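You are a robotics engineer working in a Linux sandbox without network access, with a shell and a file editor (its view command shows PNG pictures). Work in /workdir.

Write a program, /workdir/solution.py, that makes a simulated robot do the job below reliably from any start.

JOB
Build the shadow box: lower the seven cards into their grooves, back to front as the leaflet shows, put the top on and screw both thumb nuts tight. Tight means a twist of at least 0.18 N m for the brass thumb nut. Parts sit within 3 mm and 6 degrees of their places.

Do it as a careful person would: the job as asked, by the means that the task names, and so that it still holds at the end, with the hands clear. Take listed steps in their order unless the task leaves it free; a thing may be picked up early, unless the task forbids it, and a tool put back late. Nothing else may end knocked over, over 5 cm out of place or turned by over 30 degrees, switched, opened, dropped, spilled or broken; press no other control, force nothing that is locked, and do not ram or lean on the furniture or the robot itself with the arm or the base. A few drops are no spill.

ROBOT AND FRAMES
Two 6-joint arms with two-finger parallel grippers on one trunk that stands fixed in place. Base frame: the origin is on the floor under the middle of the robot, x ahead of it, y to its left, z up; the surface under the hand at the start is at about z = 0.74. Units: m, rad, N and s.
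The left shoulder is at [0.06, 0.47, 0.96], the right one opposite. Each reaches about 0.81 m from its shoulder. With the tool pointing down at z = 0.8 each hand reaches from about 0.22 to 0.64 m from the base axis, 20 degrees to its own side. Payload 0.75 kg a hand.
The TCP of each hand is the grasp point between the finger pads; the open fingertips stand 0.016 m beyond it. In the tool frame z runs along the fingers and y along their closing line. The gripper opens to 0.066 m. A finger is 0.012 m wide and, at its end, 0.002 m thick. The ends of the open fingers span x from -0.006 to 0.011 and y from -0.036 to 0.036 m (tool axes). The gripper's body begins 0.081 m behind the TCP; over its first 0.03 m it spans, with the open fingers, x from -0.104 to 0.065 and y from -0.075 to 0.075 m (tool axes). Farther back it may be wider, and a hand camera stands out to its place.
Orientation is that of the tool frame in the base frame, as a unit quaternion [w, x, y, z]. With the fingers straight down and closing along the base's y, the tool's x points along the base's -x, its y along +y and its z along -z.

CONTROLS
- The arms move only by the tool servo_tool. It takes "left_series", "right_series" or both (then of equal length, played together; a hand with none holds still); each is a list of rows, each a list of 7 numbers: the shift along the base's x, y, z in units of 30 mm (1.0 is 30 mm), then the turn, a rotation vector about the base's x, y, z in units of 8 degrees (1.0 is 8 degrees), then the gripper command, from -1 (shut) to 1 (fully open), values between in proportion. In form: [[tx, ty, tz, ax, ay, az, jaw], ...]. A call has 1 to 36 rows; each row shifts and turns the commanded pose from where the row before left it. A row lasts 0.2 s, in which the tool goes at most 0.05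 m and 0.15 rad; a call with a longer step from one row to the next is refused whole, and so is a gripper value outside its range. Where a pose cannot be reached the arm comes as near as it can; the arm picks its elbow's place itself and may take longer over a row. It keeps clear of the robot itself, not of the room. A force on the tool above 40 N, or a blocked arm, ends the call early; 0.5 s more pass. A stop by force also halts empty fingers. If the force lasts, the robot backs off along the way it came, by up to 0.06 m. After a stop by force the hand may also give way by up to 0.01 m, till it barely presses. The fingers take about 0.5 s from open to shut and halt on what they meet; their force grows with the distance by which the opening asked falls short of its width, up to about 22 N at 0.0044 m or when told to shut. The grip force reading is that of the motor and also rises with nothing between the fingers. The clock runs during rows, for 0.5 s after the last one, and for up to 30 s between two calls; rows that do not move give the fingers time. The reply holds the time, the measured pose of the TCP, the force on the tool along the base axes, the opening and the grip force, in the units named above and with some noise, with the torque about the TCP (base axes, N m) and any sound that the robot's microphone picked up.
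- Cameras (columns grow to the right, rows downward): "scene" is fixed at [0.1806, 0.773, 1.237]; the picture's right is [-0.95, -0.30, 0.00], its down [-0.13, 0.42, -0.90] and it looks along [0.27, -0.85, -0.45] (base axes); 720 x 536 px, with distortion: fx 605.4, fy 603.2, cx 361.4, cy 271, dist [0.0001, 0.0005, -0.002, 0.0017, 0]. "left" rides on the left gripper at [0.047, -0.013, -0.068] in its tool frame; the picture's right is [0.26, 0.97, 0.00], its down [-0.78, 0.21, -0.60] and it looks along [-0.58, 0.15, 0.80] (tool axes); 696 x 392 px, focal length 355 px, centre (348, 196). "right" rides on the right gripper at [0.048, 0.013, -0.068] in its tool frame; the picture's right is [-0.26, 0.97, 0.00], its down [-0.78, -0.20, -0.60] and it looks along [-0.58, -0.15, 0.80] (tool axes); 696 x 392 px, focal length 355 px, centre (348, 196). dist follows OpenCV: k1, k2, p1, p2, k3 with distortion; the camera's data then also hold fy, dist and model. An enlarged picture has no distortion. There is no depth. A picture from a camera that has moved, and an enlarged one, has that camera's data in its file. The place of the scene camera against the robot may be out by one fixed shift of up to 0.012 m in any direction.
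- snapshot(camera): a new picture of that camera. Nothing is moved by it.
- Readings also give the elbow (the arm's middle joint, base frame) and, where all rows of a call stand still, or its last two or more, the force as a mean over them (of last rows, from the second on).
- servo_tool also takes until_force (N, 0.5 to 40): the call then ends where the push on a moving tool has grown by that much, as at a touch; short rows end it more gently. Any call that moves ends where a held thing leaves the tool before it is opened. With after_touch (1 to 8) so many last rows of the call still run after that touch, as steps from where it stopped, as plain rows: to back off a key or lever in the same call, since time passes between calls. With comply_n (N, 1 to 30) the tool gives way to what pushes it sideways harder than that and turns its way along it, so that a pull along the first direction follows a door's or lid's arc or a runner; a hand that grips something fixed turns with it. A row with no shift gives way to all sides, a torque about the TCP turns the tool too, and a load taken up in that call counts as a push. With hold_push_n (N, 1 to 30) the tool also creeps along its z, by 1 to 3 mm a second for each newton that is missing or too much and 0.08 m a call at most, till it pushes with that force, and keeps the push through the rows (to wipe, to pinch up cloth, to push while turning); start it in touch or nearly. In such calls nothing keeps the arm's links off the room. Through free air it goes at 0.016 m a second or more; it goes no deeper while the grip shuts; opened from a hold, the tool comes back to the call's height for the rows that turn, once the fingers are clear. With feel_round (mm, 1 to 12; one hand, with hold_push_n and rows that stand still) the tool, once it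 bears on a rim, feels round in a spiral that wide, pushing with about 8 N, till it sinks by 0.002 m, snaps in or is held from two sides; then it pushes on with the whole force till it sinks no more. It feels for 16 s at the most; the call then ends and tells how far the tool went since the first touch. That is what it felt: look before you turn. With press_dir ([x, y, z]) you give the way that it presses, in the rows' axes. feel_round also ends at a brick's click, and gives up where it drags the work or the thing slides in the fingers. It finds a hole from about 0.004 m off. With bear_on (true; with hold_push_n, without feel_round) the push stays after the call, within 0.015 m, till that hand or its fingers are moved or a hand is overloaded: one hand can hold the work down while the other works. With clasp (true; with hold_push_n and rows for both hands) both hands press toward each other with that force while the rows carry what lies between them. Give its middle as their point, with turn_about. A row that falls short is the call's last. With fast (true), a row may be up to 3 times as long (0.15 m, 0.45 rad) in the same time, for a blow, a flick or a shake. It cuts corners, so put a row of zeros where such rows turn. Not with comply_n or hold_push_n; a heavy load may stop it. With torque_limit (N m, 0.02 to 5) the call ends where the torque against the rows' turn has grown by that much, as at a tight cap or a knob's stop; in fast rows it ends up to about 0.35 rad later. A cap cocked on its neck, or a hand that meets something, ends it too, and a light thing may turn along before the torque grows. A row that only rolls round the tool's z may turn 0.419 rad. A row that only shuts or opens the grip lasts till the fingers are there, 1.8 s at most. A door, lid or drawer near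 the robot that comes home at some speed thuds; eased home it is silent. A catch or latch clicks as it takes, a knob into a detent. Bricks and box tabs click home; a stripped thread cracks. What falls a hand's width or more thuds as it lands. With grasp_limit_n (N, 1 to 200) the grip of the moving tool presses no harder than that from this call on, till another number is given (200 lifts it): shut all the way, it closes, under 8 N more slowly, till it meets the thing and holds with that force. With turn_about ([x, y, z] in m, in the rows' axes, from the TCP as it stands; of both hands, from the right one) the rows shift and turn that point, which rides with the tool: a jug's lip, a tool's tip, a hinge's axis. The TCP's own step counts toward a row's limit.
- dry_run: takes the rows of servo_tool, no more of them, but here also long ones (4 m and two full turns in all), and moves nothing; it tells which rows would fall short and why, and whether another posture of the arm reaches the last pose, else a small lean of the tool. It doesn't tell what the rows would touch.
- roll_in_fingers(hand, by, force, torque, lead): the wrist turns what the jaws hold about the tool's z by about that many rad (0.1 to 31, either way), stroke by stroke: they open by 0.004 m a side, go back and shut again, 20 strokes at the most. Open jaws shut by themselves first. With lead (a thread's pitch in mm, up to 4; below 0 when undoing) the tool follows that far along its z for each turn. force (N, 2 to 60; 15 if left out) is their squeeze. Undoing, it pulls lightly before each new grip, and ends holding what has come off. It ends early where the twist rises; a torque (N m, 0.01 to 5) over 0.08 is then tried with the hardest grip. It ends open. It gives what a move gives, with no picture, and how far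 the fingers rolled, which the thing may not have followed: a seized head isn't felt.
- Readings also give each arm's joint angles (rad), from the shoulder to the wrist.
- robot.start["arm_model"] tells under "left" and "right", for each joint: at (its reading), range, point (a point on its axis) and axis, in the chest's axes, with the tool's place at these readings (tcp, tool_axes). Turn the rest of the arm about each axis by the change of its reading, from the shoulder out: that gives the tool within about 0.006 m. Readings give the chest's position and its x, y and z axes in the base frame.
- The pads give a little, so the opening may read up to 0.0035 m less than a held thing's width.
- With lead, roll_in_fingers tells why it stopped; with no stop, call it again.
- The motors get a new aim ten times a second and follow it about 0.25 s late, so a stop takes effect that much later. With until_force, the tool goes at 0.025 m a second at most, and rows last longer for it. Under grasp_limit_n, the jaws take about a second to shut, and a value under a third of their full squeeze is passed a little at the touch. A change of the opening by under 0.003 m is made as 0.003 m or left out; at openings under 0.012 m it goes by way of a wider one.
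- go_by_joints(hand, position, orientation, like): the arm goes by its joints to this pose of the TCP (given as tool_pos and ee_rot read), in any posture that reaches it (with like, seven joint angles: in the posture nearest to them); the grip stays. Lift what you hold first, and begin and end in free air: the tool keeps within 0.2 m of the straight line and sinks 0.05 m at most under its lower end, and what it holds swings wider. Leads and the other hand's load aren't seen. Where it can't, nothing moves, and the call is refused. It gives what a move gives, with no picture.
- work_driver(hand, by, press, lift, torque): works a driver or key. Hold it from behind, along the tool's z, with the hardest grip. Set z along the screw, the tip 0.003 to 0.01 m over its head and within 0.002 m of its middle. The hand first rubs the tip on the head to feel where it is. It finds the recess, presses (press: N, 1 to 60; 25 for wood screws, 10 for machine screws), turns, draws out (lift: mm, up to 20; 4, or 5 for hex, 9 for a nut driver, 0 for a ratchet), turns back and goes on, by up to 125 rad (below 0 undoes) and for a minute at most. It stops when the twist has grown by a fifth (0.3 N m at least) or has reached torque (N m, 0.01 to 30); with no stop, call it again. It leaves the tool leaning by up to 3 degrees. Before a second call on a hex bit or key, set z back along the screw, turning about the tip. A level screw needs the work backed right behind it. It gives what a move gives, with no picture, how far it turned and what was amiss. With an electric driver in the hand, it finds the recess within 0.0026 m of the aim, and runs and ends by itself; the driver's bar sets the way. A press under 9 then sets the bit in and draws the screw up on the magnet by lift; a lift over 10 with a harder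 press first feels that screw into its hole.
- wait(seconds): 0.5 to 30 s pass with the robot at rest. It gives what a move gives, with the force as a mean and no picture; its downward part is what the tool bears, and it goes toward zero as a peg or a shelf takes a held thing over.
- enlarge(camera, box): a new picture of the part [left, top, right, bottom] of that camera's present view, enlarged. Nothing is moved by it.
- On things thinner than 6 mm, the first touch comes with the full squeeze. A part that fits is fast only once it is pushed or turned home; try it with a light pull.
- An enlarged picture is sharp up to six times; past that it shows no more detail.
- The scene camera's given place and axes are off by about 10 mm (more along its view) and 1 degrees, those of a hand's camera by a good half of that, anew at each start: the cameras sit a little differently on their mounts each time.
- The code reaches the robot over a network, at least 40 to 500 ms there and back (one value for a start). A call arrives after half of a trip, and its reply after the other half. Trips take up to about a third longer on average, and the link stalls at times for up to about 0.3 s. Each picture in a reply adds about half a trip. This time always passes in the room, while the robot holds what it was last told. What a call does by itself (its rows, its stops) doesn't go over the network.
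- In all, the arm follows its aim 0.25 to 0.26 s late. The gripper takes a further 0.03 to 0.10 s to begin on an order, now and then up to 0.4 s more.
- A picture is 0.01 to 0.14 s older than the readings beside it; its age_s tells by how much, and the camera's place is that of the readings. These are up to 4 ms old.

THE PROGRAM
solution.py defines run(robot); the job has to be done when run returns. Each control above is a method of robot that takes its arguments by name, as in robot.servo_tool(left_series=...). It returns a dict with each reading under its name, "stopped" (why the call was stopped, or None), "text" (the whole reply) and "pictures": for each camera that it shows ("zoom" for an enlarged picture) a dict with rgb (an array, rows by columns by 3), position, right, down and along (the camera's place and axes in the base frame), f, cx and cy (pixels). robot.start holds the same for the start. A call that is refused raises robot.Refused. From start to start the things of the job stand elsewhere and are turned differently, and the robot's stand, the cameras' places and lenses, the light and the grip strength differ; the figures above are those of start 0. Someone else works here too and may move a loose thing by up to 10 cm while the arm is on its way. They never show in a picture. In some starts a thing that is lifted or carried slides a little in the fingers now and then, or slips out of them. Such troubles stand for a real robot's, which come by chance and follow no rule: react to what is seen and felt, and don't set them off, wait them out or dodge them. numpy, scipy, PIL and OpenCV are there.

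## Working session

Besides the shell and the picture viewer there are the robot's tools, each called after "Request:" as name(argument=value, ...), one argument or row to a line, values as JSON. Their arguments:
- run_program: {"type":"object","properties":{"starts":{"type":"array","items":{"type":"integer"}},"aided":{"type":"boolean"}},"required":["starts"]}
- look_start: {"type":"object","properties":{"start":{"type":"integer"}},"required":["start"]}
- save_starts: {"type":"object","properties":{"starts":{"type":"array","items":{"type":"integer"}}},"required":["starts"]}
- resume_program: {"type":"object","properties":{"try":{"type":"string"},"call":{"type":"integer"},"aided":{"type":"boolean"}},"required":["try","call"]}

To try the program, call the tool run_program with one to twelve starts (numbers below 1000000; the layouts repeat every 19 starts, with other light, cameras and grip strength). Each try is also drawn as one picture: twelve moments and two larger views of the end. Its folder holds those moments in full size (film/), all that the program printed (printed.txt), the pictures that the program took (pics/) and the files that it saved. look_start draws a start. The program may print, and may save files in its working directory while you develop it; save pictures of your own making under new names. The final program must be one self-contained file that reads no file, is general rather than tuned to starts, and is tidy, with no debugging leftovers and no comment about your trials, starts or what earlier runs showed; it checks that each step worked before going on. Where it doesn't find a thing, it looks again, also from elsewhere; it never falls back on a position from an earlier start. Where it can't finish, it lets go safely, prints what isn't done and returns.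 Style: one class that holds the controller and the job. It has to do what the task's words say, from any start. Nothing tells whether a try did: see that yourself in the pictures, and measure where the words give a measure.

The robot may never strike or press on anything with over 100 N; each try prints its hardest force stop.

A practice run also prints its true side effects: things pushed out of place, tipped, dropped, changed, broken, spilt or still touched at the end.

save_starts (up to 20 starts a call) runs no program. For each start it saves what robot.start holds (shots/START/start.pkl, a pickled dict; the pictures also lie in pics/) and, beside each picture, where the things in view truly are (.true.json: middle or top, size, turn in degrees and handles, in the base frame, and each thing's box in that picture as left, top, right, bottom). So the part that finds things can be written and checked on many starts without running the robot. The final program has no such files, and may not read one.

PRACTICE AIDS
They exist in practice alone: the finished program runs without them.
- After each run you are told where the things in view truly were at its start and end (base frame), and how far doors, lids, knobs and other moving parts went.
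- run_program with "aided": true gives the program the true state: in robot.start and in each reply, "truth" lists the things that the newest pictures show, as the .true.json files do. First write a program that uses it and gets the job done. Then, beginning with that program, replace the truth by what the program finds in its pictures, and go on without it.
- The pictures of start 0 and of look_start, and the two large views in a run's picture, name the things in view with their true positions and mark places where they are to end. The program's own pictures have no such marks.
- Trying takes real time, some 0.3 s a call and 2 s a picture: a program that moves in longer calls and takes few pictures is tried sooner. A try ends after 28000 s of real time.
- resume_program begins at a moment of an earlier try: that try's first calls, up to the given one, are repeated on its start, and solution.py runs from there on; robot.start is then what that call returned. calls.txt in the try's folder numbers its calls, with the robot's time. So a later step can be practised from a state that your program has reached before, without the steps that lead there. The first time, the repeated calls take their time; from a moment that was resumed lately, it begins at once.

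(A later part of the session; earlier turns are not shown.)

View /workdir/pics/a.png

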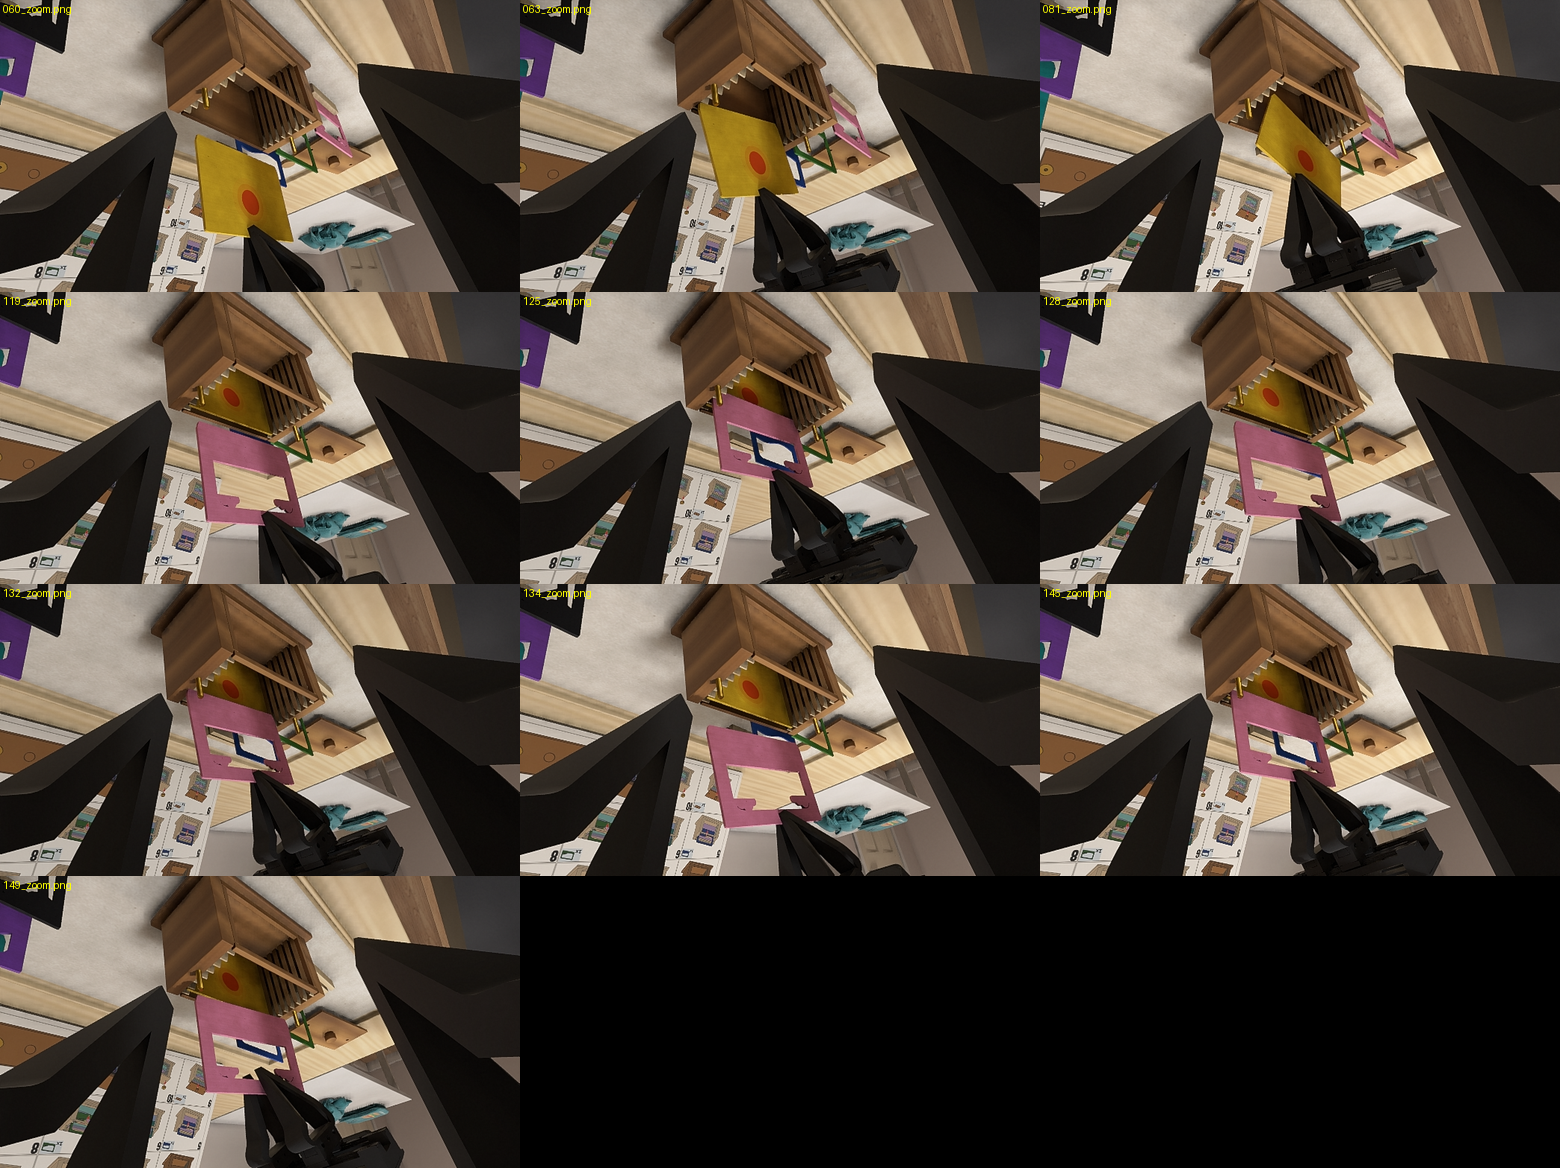

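```bash
cd /workdir; ls; ls src dev; wc -l src/*; cat src/a_geometry.py src/b_models.py
```

```text
dev
pics
runs
shots
solution.py
src
src_old1
start0
t.py
t2.py
tab.py
dev:
__pycache__
ba.py
base.py
build.py
devrun.py
final.py
harness.py
job.py
mont.py
parts.py
rep.py
solution_v1.py
tools.py
vis.py

src:
a_geometry.py
b_models.py
c_fit.py
e_robot.py
f_find.py
g_frame.py
h_cards.py
i_top.py
j_nuts.py
k_job.py
  135 src/a_geometry.py
   81 src/b_models.py
  166 src/c_fit.py
  191 src/e_robot.py
  211 src/f_find.py
   85 src/g_frame.py
   88 src/h_cards.py
   83 src/i_top.py
  152 src/j_nuts.py
   45 src/k_job.py
 1237 total
"""Build the shadow box: seven cards into their grooves, the top on, both thumb nuts tight.

Every part is found by its colour and then measured by fitting an outline model to the edges in a
hand camera's picture. The arms' joint offsets are calibrated on the frame. While one hand sets a
part in, the other one watches it and the frame together.
"""
import cv2
import numpy as np
from numpy.linalg import inv, norm
from scipy.optimize import least_squares
from scipy.spatial.transform import Rotation

MM = 0.001
DEG = np.pi / 180
SIDE = {"left": 1, "right": -1}
OTHER = {"left": "right", "right": "left"}
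DOWN = np.diag([-1.0, 1.0, -1.0])
JOINTS = [0, 1, 3, 4, 5, 6]
OPEN = 0.066
REACH = 0.592
FINGERTIP = np.array([3.8, 0, 16]) * MM

# The cards from back to front, as the leaflet shows them.
CARDS = ["yellow", "pink", "purple", "blue", "teal", "green", "black"]
GROOVES = dict(zip(CARDS, np.linspace(27, -27, 7) * MM))
CARD_HEIGHT, CARD_END, STUD_Y = 84 * MM, 59 * MM, 67 * MM

# Heights over the frame's foot.
GROOVE_FOOT, WALL_TOP, NUT_SEAT, THREAD_TOP, STUD_TOP = np.array([10, 95, 100.6, 105.7, 116]) * MM

# Twists as the wrist reads them, with its own friction: the least that proves 0.18 N m, and the one aimed at.
TIGHT, FIRM = 0.235, 0.3

# Ranges of hue, saturation and brightness, with the tray's floor as white.
PAINTS = {"yellow": ((37, 60), (0.58, 1), (0.25, 2)), "pink": ((315, 352), (0.22, 0.7), (0.35, 2)),
          "purple": ((252, 290), (0.3, 1), (0.15, 2)), "blue": ((208, 242), (0.42, 1), (0.15, 2)),
          "teal": ((165, 200), (0.4, 1), (0.15, 2)), "green": ((90, 145), (0.33, 1), (0.12, 2)),
          "black": ((0, 360), (0, 0.35), (0, 0.3)), "oak": ((20, 34.5), (0.37, 0.72), (0.15, 1.1)),
          "brass": ((32, 54), (0.62, 1), (0.2, 2)), "tray": ((0, 360), (0, 0.14), (0.5, 2))}


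class Trouble(Exception):
    """A step could not be done."""


# Poses are 4 x 4 matrices.

def rotmat(vector):
    return cv2.Rodrigues(np.array(vector, float))[0]


def rotvec(matrix):
    return Rotation.from_matrix(matrix).as_rotvec()


def pose(place=(0, 0, 0), axes=np.eye(3)):
    result = np.eye(4)
    result[:3, :3], result[:3, 3] = axes, place
    return result


def shift(x=0, y=0, z=0):
    return pose((x, y, z))


def level(place, yaw):
    return pose(place, rotmat([0, 0, yaw]))


def yaw_of(T):
    return np.arctan2(T[1, 0] - T[0, 1], T[0, 0] + T[1, 1])


def twist(step):
    return pose(step[:3], rotmat(step[3:]))


def untwist(T):
    return np.r_[T[:3, 3], rotvec(T[:3, :3])]


def apply(T, points):
    return np.asarray(points) @ T[:3, :3].T + T[:3, 3]


def unit(vectors):
    return vectors / np.maximum(norm(vectors, axis=-1, keepdims=True), 1e-12)


def wrap(angle, period=2 * np.pi):
    return (angle + period / 2) % period - period / 2


def tool_pose(place, yaw, lean=(0, 0)):
    """The tool pointing down, turned by yaw and then leant about the x and y axes."""
    return pose(place, rotmat([*lean, 0]) @ rotmat([0, 0, yaw]) @ DOWN)


def tool_angles(T):
    """Yaw and lean of a tool pose."""
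    axis = np.cross([0, 0, -1], T[:3, 2])
    lean = unit(axis) * np.arctan2(norm(axis), -T[2, 2])
    return np.r_[yaw_of(rotmat(-lean) @ T[:3, :3] @ DOWN), lean[:2]]


def between(start, end, pace):
    """Poses along the straight way from start to end, one for each row."""
    a, b = (np.r_[T[:3, 3], tool_angles(T)] for T in (start, end))
    turn = abs(b[3] - a[3]) + norm(b[4:] - a[4:])
    count = int(max(norm(b[:3] - a[:3]) / pace, turn / min(0.12, 5 * pace))) + 1
    return [tool_pose(v[:3], v[3], v[4:]) for v in np.linspace(a, b, count + 1)[1:]]


def forward(arm, angles):
    """The tool's pose and its Jacobian."""
    T, axes, points = np.eye(4), [], []
    for axis, point, angle in zip(arm["axes"], arm["points"], angles - arm["zero"]):
        axes.append(T[:3, :3] @ axis)
        points.append(apply(T, point))
        turn = rotmat(axis * angle)
        T = T @ pose(point - turn @ point, turn)
    T = T @ arm["tool"]
    return T, np.hstack([np.cross(axes, T[:3, 3] - points), axes]).T


def inverse(arm, goal, angles):
    """The joint angles next to the given ones that put the tool at goal."""
    for _ in range(40):
        T, J = forward(arm, angles)
        error = np.r_[goal[:3, 3] - T[:3, 3], rotvec(goal[:3, :3] @ T[:3, :3].T)]
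        if np.abs(error).max() < 1e-5:
            break
        step = np.linalg.solve(J.T @ J + 1e-5 * np.eye(6), J.T @ error)
        angles = angles + step / max(1, np.abs(step).max() / 0.3)
    return angles
# A model is a set of convex solids with their edges. Sizes are given in mm.

def loft(low, high, fine=False):
    """The solid between two polygons. The edges of a fine one are fitted only from close by."""
    low, high = np.array(low, float) * MM, np.array(high, float) * MM
    n = len(low)
    k = np.arange(n)
    after = np.roll(k, -1)
    caps = [np.cross(p[1] - p[0], p[2] - p[1]) for p in (low, high)]
    normals = unit(np.vstack([np.cross(low[after] - low, high - low)] + caps))
    anchors = np.vstack([low, low[0], high[0]])
    corners = np.vstack([low, high])
    normals *= np.sign(((anchors - corners.mean(0)) * normals).sum(1))[:, None]
    return dict(corners=corners, planes=np.c_[normals, (normals * anchors).sum(1)],
                a=np.vstack([low, low, high]), b=np.vstack([high, low[after], high[after]]),
                n1=normals[np.r_[k, k, k]], n2=normals[np.r_[np.roll(k, 1), [n] * n, [n + 1] * n]],
                fine=np.full(3 * n, fine))


def rectangle(x, y, z):
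    return [(x[0], y[0], z), (x[1], y[0], z), (x[1], y[1], z), (x[0], y[1], z)]


def block(x, y, z, fine=False):
    return loft(rectangle(x, y, z[0]), rectangle(x, y, z[1]), fine)


def cone(x, y, z, radii, fine=False, sides=16):
    a = np.arange(sides) * 2 * np.pi / sides
    return loft(*[np.c_[x + r * np.cos(a), y + r * np.sin(a), np.full(sides, h)] for r, h in zip(radii, z)], fine)


def model(solids, creases=True):
    result = {key: np.concatenate([s[key] for s in solids]) for key in ("a", "b", "n1", "n2", "fine", "planes")}
    result["crease"] = ((result["n1"] * result["n2"]).sum(1) < 0.8) & creases
    result["hulls"] = [s["corners"] for s in solids]
    result["first"] = np.cumsum([0] + [len(s["planes"]) for s in solids[:-1]])
    return result


def frame_solids():
    """Origin on the tray under the middle of the base, x toward the back."""
    inside, rail = (-60, 60), (-39.1, -34.3)
    solids = [block((-47.3, 47), (-82, 82), (3.6, 10)), block((34.6, 38.7), inside, (10, 94.8)),
              block(rail, inside, (89.7, 94.8)), block(rail, inside, (10, 17.1), True)]
    for s in (1, -1):
        wall = [(60, 10), (74, 10), (74, 95), (62, 95), (60, 88.6)]
        solids += [loft(*[[(x, s * y, z) for y, z in wall] for x in (-39.1, 38.3)]),
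                   block(rail, (s * 54.6, s * 60), (17.1, 89.7), True),
                   cone(0, s * 67, (95, 114.9), (2.3, 2.3), sides=12),
                   cone(0, s * 67, (114.9, 116.6), (2.3, 1), True, 12)]
        rib = [(-3, 10), (3, 10), (3, 88.6), (1, 95), (-1, 95), (-3, 88.6)]
        for middle in np.arange(8) * 9 - 31.5:
            solids.append(loft(*[[(middle + x, s * y, z) for x, z in rib] for y in (54.5, 62)], True))
    return solids


def top_solids(z):
    return ([block((-43.2, 43.2), (-80, 80), (z, z + 5.7)), cone(0, 0, (z + 9, z + 22.2), (10.7, 10.7), True)]
            + [cone(0, y, (z + 4.7, z + 5.7), (3.25, 3.25), True, 12) for y in (-67, 67)])


def card_model():
    """Origin in the middle of the lower edge, x through the card."""
    outline = [(-56.8, 0), (56.8, 0), (59, 7), (59, 84), (-59, 84), (-59, 7)]
    return model([loft(*[[(x, y, z) for y, z in outline] for x in (-1.2, 1.2)])], creases=False)


def finger_model(opening, whole=False):
    """Both fingers in the tool's frame: the outlines of their ends, or all the room that they take."""
    x, y, z = ((-25, 23), (6, 33), -50) if whole else ((-13.9, 16.15), (3.55, 17.15), -20)
    half, solids = opening / MM / 2, []
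    for s in (1, -1):
        finger = loft(rectangle((-1.2, 8.8), s * (half + np.array([0.1, 1.75])), 16), rectangle(x, s * (half + np.array(y)), z))
        solids.append({**finger, **{key: finger[key][:8] for key in ("a", "b", "n1", "n2", "fine")}})
    return model(solids, creases=False)


FRAME, TOP, BOX = model(frame_solids()), model(top_solids(0)), model(frame_solids() + top_solids(95))
CARD, BULK = card_model(), model([block((-48, 48), (-83, 83), (0, 120))])
NUT = model([cone(0, 0, (3.8, 13), (12.85, 12.85), sides=24), cone(0, 0, (12, 13), (2.8, 2.8), True, 12)])
```

```bash
cd /workdir; cat src/c_fit.py src/e_robot.py
```

```text
# Fitting models to pictures. T is the pose of the model in the camera's frame.

def project(pic, points):
    return pic["f"] * points[..., :2] / np.maximum(points[..., 2:], 1e-3) + [pic["cx"], pic["cy"]]


def hidden(shape, eye, points, margin):
    """Which of the points the shape, grown by margin, hides from the eye."""
    normals, distance = shape["planes"][:, :3], shape["planes"][:, 3] + margin
    slope = (eye - points) @ normals.T
    t = (distance - points @ normals.T) / np.where(np.abs(slope) < 1e-12, 1e-12, slope)
    enter = np.maximum.reduceat(np.where(slope < 0, t, 0), shape["first"], axis=1)
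    leave = np.minimum.reduceat(np.where(slope >= 0, t, 1), shape["first"], axis=1)
    return (np.maximum(enter, 0) < np.minimum(leave, 1)).any(1)


def edge_points(pic, shape, T, spacing, fine=True, blockers=()):
    """Points on the edges in view, with their pixels and the edges' outward normals in the picture."""
    eye = inv(T)[:3, 3]
    a, b = shape["a"], shape["b"]
    front1, front2 = (((eye - a) * shape[n]).sum(1) > 0 for n in ("n1", "n2"))
    edges = np.flatnonzero(((front1 != front2) | (front1 & shape["crease"])) & (fine | ~shape["fine"]))
    along = project(pic, apply(T, b[edges])) - project(pic, apply(T, a[edges]))
    length = norm(along, axis=1)
    count = np.clip(np.round(length / spacing), length > 2, 150).astype(int)
    owner = np.repeat(np.arange(len(edges)), count)
    t = (np.arange(len(owner)) - (np.cumsum(count) - count)[owner] + 0.5) / count[owner]
    points = a[edges][owner] + t[:, None] * (b - a)[edges][owner]
    seen = apply(T, points)
    pixels = project(pic, seen)
    size = np.array(pic["clear"].shape[::-1])
    keep = (seen[:, 2] > 0.02) & ((pixels > 4) & (pixels < size - 4)).all(1)
    keep[keep] = pic["clear"][tuple(pixels[keep, ::-1].astype(int).T)]
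    keep[keep] = ~hidden(shape, eye, points[keep], -0.25 * MM)
    for other, place in blockers:
        back = inv(place)
        keep[keep] = ~hidden(other, back[:3, 3], apply(back, seen[keep]), 0.5 * MM)
    normals = (unit(along)[:, ::-1] * [-1, 1])[owner]
    outward = project(pic, apply(T, points + MM * (shape["n1"] + shape["n2"])[edges][owner])) - pixels
    normals[(normals * outward).sum(1) < 0] *= -1
    return points[keep], pixels[keep], normals[keep]


def sample(image, pixels):
    return cv2.remap(image, np.float32(pixels), None, cv2.INTER_LINEAR, borderMode=cv2.BORDER_REPLICATE)


def nearby_edges(pic, pixels, normals, reach):
    """Offsets and strengths of the three strongest edges along each normal; with paint, only where it ends."""
    steps = np.arange(-reach - 2, reach + 2.01, 0.5)
    profile = 0
    for aside in (-2, 0, 2):
        at = (pixels + aside * normals[:, ::-1] * [1, -1])[:, None] + steps[:, None] * normals[:, None]
        profile += sample(pic["tone"], at) / 3
    slope = np.sqrt(((profile[:, 2:] - profile[:, :-2]) ** 2).mean(2))
    middle = slope[:, 1:-1]
    contrast = middle / (profile[:, 2:-2].mean(2) + 25)
    peaks = np.where((middle > slope[:, :-2]) & (middle >= slope[:, 2:]) & (contrast > 0.012), contrast, 0)
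    if "paint" in pic:
        inner, outer = (sample(pic["paint"], pixels[:, None] + (steps[2:-2, None] + d) * normals[:, None]) for d in (-2.5, 2.5))
        peaks *= inner - outer > 0.3
    k = np.argsort(-peaks, axis=1)[:, :3]
    strength = np.take_along_axis(peaks, k, 1)
    strength[strength < 0.25 * strength[:, :1]] = 0
    a, b, c = (np.take_along_axis(slope, k + i, 1) for i in range(3))
    offsets = steps[k + 2] + 0.25 * (a - c) / np.minimum(a - 2 * b + c, -1e-9)
    return np.where(strength > 0, offsets, 1e3), strength


def refine(pic, shape, T, spread, blockers=(), reaches=(8, 5, 3, 2)):
    """Pull the model onto the nearest edges; spread is how far it may shift and turn in its own axes.

    Returns the pose, the share of its edges that were found, and the fit's information matrix.
    """
    start, prior = inv(T), np.diag(np.array(spread, float) ** -2)
    for reach in reaches:
        points, pixels, normals = edge_points(pic, shape, T, 6, reach < 4, blockers)
        if len(points) < 10:
            return T, 0, prior
        offsets, strength = nearby_edges(pic, pixels, normals, reach)
        targets = (pixels * normals).sum(1)[:, None] + offsets
        for width in np.linspace(reach, max(reach / 2, 1.3), 4):
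            seen = apply(T, points)
            misses = targets - (project(pic, seen) * normals).sum(1)[:, None]
            weights = np.minimum(strength / 0.05, 1) * np.maximum(1 - (misses / width) ** 2, 0) ** 2
            best = np.arange(len(points)), weights.argmax(1)
            miss, weight = misses[best], weights[best]
            depth = seen[:, 2:]
            pull = pic["f"] / depth * np.c_[normals, -(normals * seen[:, :2] / depth).sum(1)] @ T[:3, :3]
            J = np.c_[pull, np.cross(points, pull)] / width
            information = J.T @ (J * weight[:, None]) + prior
            T = T @ twist(np.linalg.solve(information, J.T @ (weight * miss) / width - prior @ untwist(start @ T)))
    return T, weight.mean(), information


def edge_maps(pic, cell=3):
    """For twelve directions, a coarse map of how well the picture's edges agree with it."""
    if "maps" not in pic:
        tone = pic["paint"] if "paint" in pic else np.log(pic["tone"] + 25)
        gx, gy = (np.atleast_3d(cv2.Sobel(tone, cv2.CV_32F, *d, scale=1 / 8)) for d in ((1, 0), (0, 1)))
        xx, yy, xy = (cv2.blur(v.mean(2), (3, 3)) for v in (gx * gx, gy * gy, gx * gy))
        size = np.hypot(xx - yy, 2 * xy) + 1e-9
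        strong = np.minimum(np.sqrt(size) / 0.03, 1)
        pic["maps"] = []
        for angle in np.arange(12, dtype=np.float32) * np.float32(np.pi / 6):
            agree = strong * np.maximum(((xx - yy) * np.cos(angle) + 2 * xy * np.sin(angle)) / size, 0) ** 4
            agree = cv2.GaussianBlur(cv2.dilate(agree, np.ones((cell + 1, cell + 1))), (0, 0), cell / 2)[::cell, ::cell]
            pic["maps"].append(agree - 0.6 * cv2.GaussianBlur(agree, (0, 0), 6))
    return pic["maps"]


def fit(pic, shape, guesses, radius, spread, blockers=(), slide=False, reaches=(8, 5, 3, 2), cell=3):
    """Move each guess over the picture by up to radius pixels and refine the likeliest ones.

    A guess is moved by turning it about the camera or, with slide, by shifting it.
    """
    n = int(radius / cell) + 1
    maps = [np.pad(m, n + 1) for m in edge_maps(pic, cell)]
    found = []
    for T in guesses:
        points, pixels, normals = edge_points(pic, shape, T, 3 * cell, False, blockers)
        if len(points) < 10:
            continue
        directions = np.round(np.arctan2(normals[:, 1], normals[:, 0]) / np.pi * 12).astype(int) % 12
        cells = np.round(pixels / cell).astype(int) + 1
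        votes = sum(maps[d][v:v + 2 * n + 1, u:u + 2 * n + 1] for (u, v), d in zip(cells, directions))
        move = (np.array(np.unravel_index(votes.argmax(), votes.shape))[::-1] - n) * cell
        ray = np.r_[pixels.mean(0) - [pic["cx"], pic["cy"]], pic["f"]]
        if slide:
            moved = shift(*move / pic["f"] / np.mean(1 / apply(T, points)[:, 2]))
        else:
            moved = pose(axes=rotmat(np.cross(unit(ray), unit(ray + [*move, 0]))))
        found.append((votes.max() / len(points), moved @ T))
    found.sort(key=lambda item: -item[0])
    fits = [refine(pic, shape, T, spread, blockers, reaches) for _, T in found[:4]]
    return max(fits, key=lambda item: item[1], default=(None, 0, None))


def soften(image):
    return cv2.GaussianBlur(np.float32(image), (0, 0), 0.8)


def variant(pic, **changes):
    return {**{key: value for key, value in pic.items() if key != "maps"}, **changes}


def painted(pic, colour):
    """The picture with a map of where it has that colour."""
    low, high = np.float32(PAINTS[colour]).T.copy()
    hsv = cv2.cvtColor(pic["tone"] / pic["white"], cv2.COLOR_RGB2HSV)
    return variant(pic, paint=soften((cv2.inRange(hsv, low, high) > 0) & pic["clear"]))


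def silhouette(pic, shape, T, grow=0):
    mask = np.zeros(pic["rgb"].shape[:2], np.uint8)
    for hull in shape["hulls"]:
        corners = apply(T, hull)
        if corners[:, 2].min() > 0.002:
            cv2.fillConvexPoly(mask, cv2.convexHull(np.int32(project(pic, corners) * 8)), 1, shift=3)
    return cv2.dilate(mask, np.ones((2 * grow + 1, 2 * grow + 1))) > 0


def painted_share(pic, shape, T):
    """How much of the shape has the picture's paint, where a share of two thirds counts as all."""
    inside = pic["paint"][silhouette(pic, shape, T) & pic["clear"]]
    return min(1.5 * inside.mean(), 1) if inside.size else 0
class ShadowBox:
    """The controller of both arms and the job."""

    def __init__(self, robot):
        self.robot = robot
        self.state = robot.start
        self.arms, self.mounts = {}, {}
        chest = pose(self.state["chest position"], Rotation.from_matrix(np.transpose(self.state["chest axes"])).as_matrix())
        for hand in SIDE:
            given = self.state["arm_model"][hand]
            axes = Rotation.from_matrix(np.transpose(given["tool_axes"])).as_matrix()
            self.arms[hand] = dict(zero=np.array(given["at"])[JOINTS], tool=chest @ pose(given["tcp"], axes),
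                                   axes=unit(np.array(given["axis"])[JOINTS]) @ chest[:3, :3].T,
                                   points=apply(chest, np.array(given["point"])[JOINTS]))
            self.mounts[hand] = inv(self.reading(hand)) @ self.stated_camera(self.state["pictures"][hand])
        self.lenses, self.eyes, self.whites = self.state["pictures"], dict(self.mounts), {}
        self.offsets = {hand: np.zeros(6) for hand in SIDE}
        self.slack = {hand: np.zeros(6) for hand in SIDE}
        self.jaws = {hand: OPEN for hand in SIDE}
        self.spindles = {hand: self.reading(hand)[:3, 2] for hand in SIDE}
        self.floor = 0.745
        self.frame, self.home, self.shape = None, None, FRAME
        self.places, self.fitted, self.taken = {}, [], {}

    # The arms

    def call(self, name, **arguments):
        try:
            reply = getattr(self.robot, name)(**arguments)
        except self.robot.Refused as refusal:
            raise Trouble(f"the robot refuses: {refusal}") from refusal
        if "left_tool_pos" in reply:
            self.state = reply
        return reply

    def reading(self, hand):
        w, x, y, z = self.state[hand + "_ee_rot"]
        return pose(self.state[hand + "_tool_pos"], Rotation.from_quat([x, y, z, w]).as_matrix())

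    def angles(self, hand):
        """The joint readings, sharpened by the tool's reading."""
        return inverse(self.arms[hand], self.reading(hand), np.array(self.state[hand + "_joint angles"])[JOINTS])

    def tool(self, hand):
        """Where the tool truly is."""
        return forward(self.arms[hand], self.angles(hand) + self.offsets[hand])[0]

    def stretch(self, hand, T):
        """The distance from the shoulder to the wrist with the tool at T."""
        arm = self.arms[hand]
        return norm(apply(T @ inv(arm["tool"]), arm["points"][4]) - arm["points"][1])

    def play(self, hand, steps, **options):
        """Send steps of shift and turn. Returns why the arm was stopped, if it was."""
        rows = [[*(step[:3] / 0.03).tolist(), *(step[3:] / (8 * DEG)).tolist(), 2 * self.jaws[hand] / OPEN - 1] for step in steps]
        for step in steps:
            self.spindles[hand] = rotmat(step[3:]) @ self.spindles[hand]
        for first in range(0, len(rows), 36):
            stopped = self.call("servo_tool", **{hand + "_series": rows[first:first + 36]}, **options)["stopped"]
            if stopped:
                return stopped
        return None

    def move(self, hand, *goals, pace=0.03, jaw=None, pressing=False):
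        """Go straight through the goals; each joint's friction is overcome by leading it.

        What a pressing move falls short by is taken back at the start of the next one.
        """
        arm, offsets = self.arms[hand], self.offsets[hand]
        if jaw is not None:
            self.jaws[hand] = jaw
        path = [self.tool(hand)]
        for goal in goals:
            path += between(path[-1], goal, pace)
        angles, lead = self.angles(hand), 0.0
        aims = [angles + self.slack[hand]]
        for T in path[1:] + path[-1:]:
            before, angles = angles, inverse(arm, T, angles + offsets) - offsets
            stiction = np.array([2.5, 7 + 31 * self.stretch(hand, T), 6, 2, 4, 2.5]) / 1000
            lead = np.clip(lead + np.clip(20 * (angles - before), -stiction, stiction), -stiction, stiction)
            aims.append(angles + lead)
        aims = [forward(arm, aim)[0] for aim in aims + [angles]]
        stopped = self.play(hand, [np.r_[b[:3, 3] - a[:3, 3], rotvec(b[:3, :3] @ a[:3, :3].T)] for a, b in zip(aims, aims[1:])])
        self.slack[hand] = (angles - self.angles(hand)) * (pressing and not stopped)
        return stopped

    def miss(self, hand, goal):
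        """How far the tool is from the goal: the distance, and the angle."""
        error = untwist(inv(goal) @ self.tool(hand))
        return norm(error[:3]), norm(error[3:])

    def settle(self, hand, goal, within=1.2 * MM, tries=4):
        for _ in range(tries):
            distance, angle = self.miss(hand, goal)
            if distance < within and angle < 8 * within:
                break
            self.move(hand, goal, pace=0.015)

    def reachable(self, hand, T):
        """T, drawn in toward the shoulder as far as needed."""
        inward = unit((self.arms[hand]["points"][1] - T[:3, 3]) * [1, 1, 0])
        while self.stretch(hand, T) > REACH and T[0, 3] > 0.1:
            T = pose(2 * MM * inward) @ T
        return T

    def rise(self, hand, by, pace=0.02):
        self.move(hand, self.reachable(hand, shift(z=by) @ self.tool(hand)), pace=pace)

    def travel(self, hand, goal, clear=0.17):
        """Go to the goal by way of a height at which the hand clears everything on the tray."""
        way = [shift(z=self.floor + clear - T[2, 3]) @ T for T in (self.tool(hand), goal) if T[2, 3] < self.floor + clear]
        self.move(hand, *[self.reachable(hand, T) for T in way + [goal]])

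    def grip(self, hand, opening, **options):
        self.jaws[hand] = opening
        self.play(hand, np.zeros((1, 6)), **options)
        return self.state[hand + "_opening"]

    def grasp(self, hand, grip, opening, width):
        """Come down to the grip's pose with that opening, and shut the jaws on a thing of that width."""
        self.move(hand, shift(z=0.02) @ grip, jaw=opening)
        self.settle(hand, shift(z=0.02) @ grip, 2.5 * MM)
        self.move(hand, grip, pace=0.012)
        self.settle(hand, grip, 1.5 * MM)
        self.taken[hand] = self.tool(hand)
        if abs(self.grip(hand, 0) + 1.5 * MM - width) > 4 * MM:
            raise Trouble("the fingers missed it")
        self.note("grip", self.state[hand + "_opening"], self.state[hand + "_finger_force"])

    def release(self, hand, opening):
        self.grip(hand, opening)
        self.taken.pop(hand, None)
        self.rise(hand, 0.05)
        self.jaws[hand] = OPEN

    # The cameras

    @staticmethod
    def stated_camera(picture):
        axes = np.transpose([picture[key] for key in ("right", "down", "along")])
        return pose(picture["position"], Rotation.from_matrix(axes).as_matrix())

    def viewpoint(self, hand, target, azimuth, dip, distance):
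        """The tool pose from which the hand's camera looks at the target."""
        eye = self.mounts[hand]
        along = np.array([np.cos(azimuth) * np.cos(dip), np.sin(azimuth) * np.cos(dip), -np.sin(dip)])
        across = np.array([-np.sin(azimuth), np.cos(azimuth), 0])
        own_along = eye[:3, 2]
        own_across = unit(np.array([0, 1, 0]) - own_along * own_along[1])
        axes = np.transpose([along, across, np.cross(along, across)]) @ [own_along, own_across, np.cross(own_along, own_across)]
        return pose(target - distance * along - axes @ eye[:3, 3], axes)

    def look(self, hand, target=None, zoom=1):
        """A picture by the hand's camera, enlarged round the target if one is given."""
        if target is None:
            given = self.call("snapshot", camera=hand)["pictures"][hand]
            turned = np.eye(4)
        else:
            whole = self.lenses[hand]
            size = np.array(whole["rgb"].shape[1::-1])
            half = size / zoom / 2
            middle = project(whole, apply(inv(self.tool(hand) @ self.eyes[hand]), target))
            middle = np.clip(middle, half, size - half)
            box = [int(v) for v in np.round(np.r_[middle - half, middle + half])]
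            given = self.call("enlarge", camera=hand, box=box)["pictures"]["zoom"]
            turned = pose(axes=(inv(self.reading(hand) @ self.mounts[hand]) @ self.stated_camera(given))[:3, :3])
        pic = {key: given[key] for key in ("rgb", "f", "cx", "cy")}
        pic.update(hand=hand, angles=self.angles(hand), opening=self.state[hand + "_opening"], turned=turned)
        return self.develop(pic)

    def develop(self, pic):
        hand = pic["hand"]
        fingers = finger_model(pic["opening"], whole=True)
        pic["clear"] = ~silhouette(pic, fingers, inv(self.eyes[hand] @ pic["turned"]), 3)
        pic["tone"] = soften(pic["rgb"])
        if hand not in self.whites:
            colours = pic["tone"][pic["clear"]]
            bright = colours.max(1)
            grey = (bright > 0.6 * np.percentile(bright, 90)) & (np.ptp(colours, axis=1) < 0.2 * bright)
            self.whites[hand] = np.median(colours[grey] if grey.sum() > 100 else colours, axis=0)
        pic["white"] = self.whites[hand]
        return pic

    def camera(self, pic):
        hand = pic["hand"]
        return forward(self.arms[hand], pic["angles"] + self.offsets[hand])[0] @ self.eyes[hand] @ pic["turned"]

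    def view(self, hand, target, azimuth, dip, distance, zoom=1):
        """Go and look at the target; the azimuth counts toward the other hand's side."""
        self.travel(hand, self.viewpoint(hand, target, -SIDE[hand] * azimuth * DEG, dip * DEG, distance))
        return self.look(hand, target if zoom > 1 else None, zoom)
```

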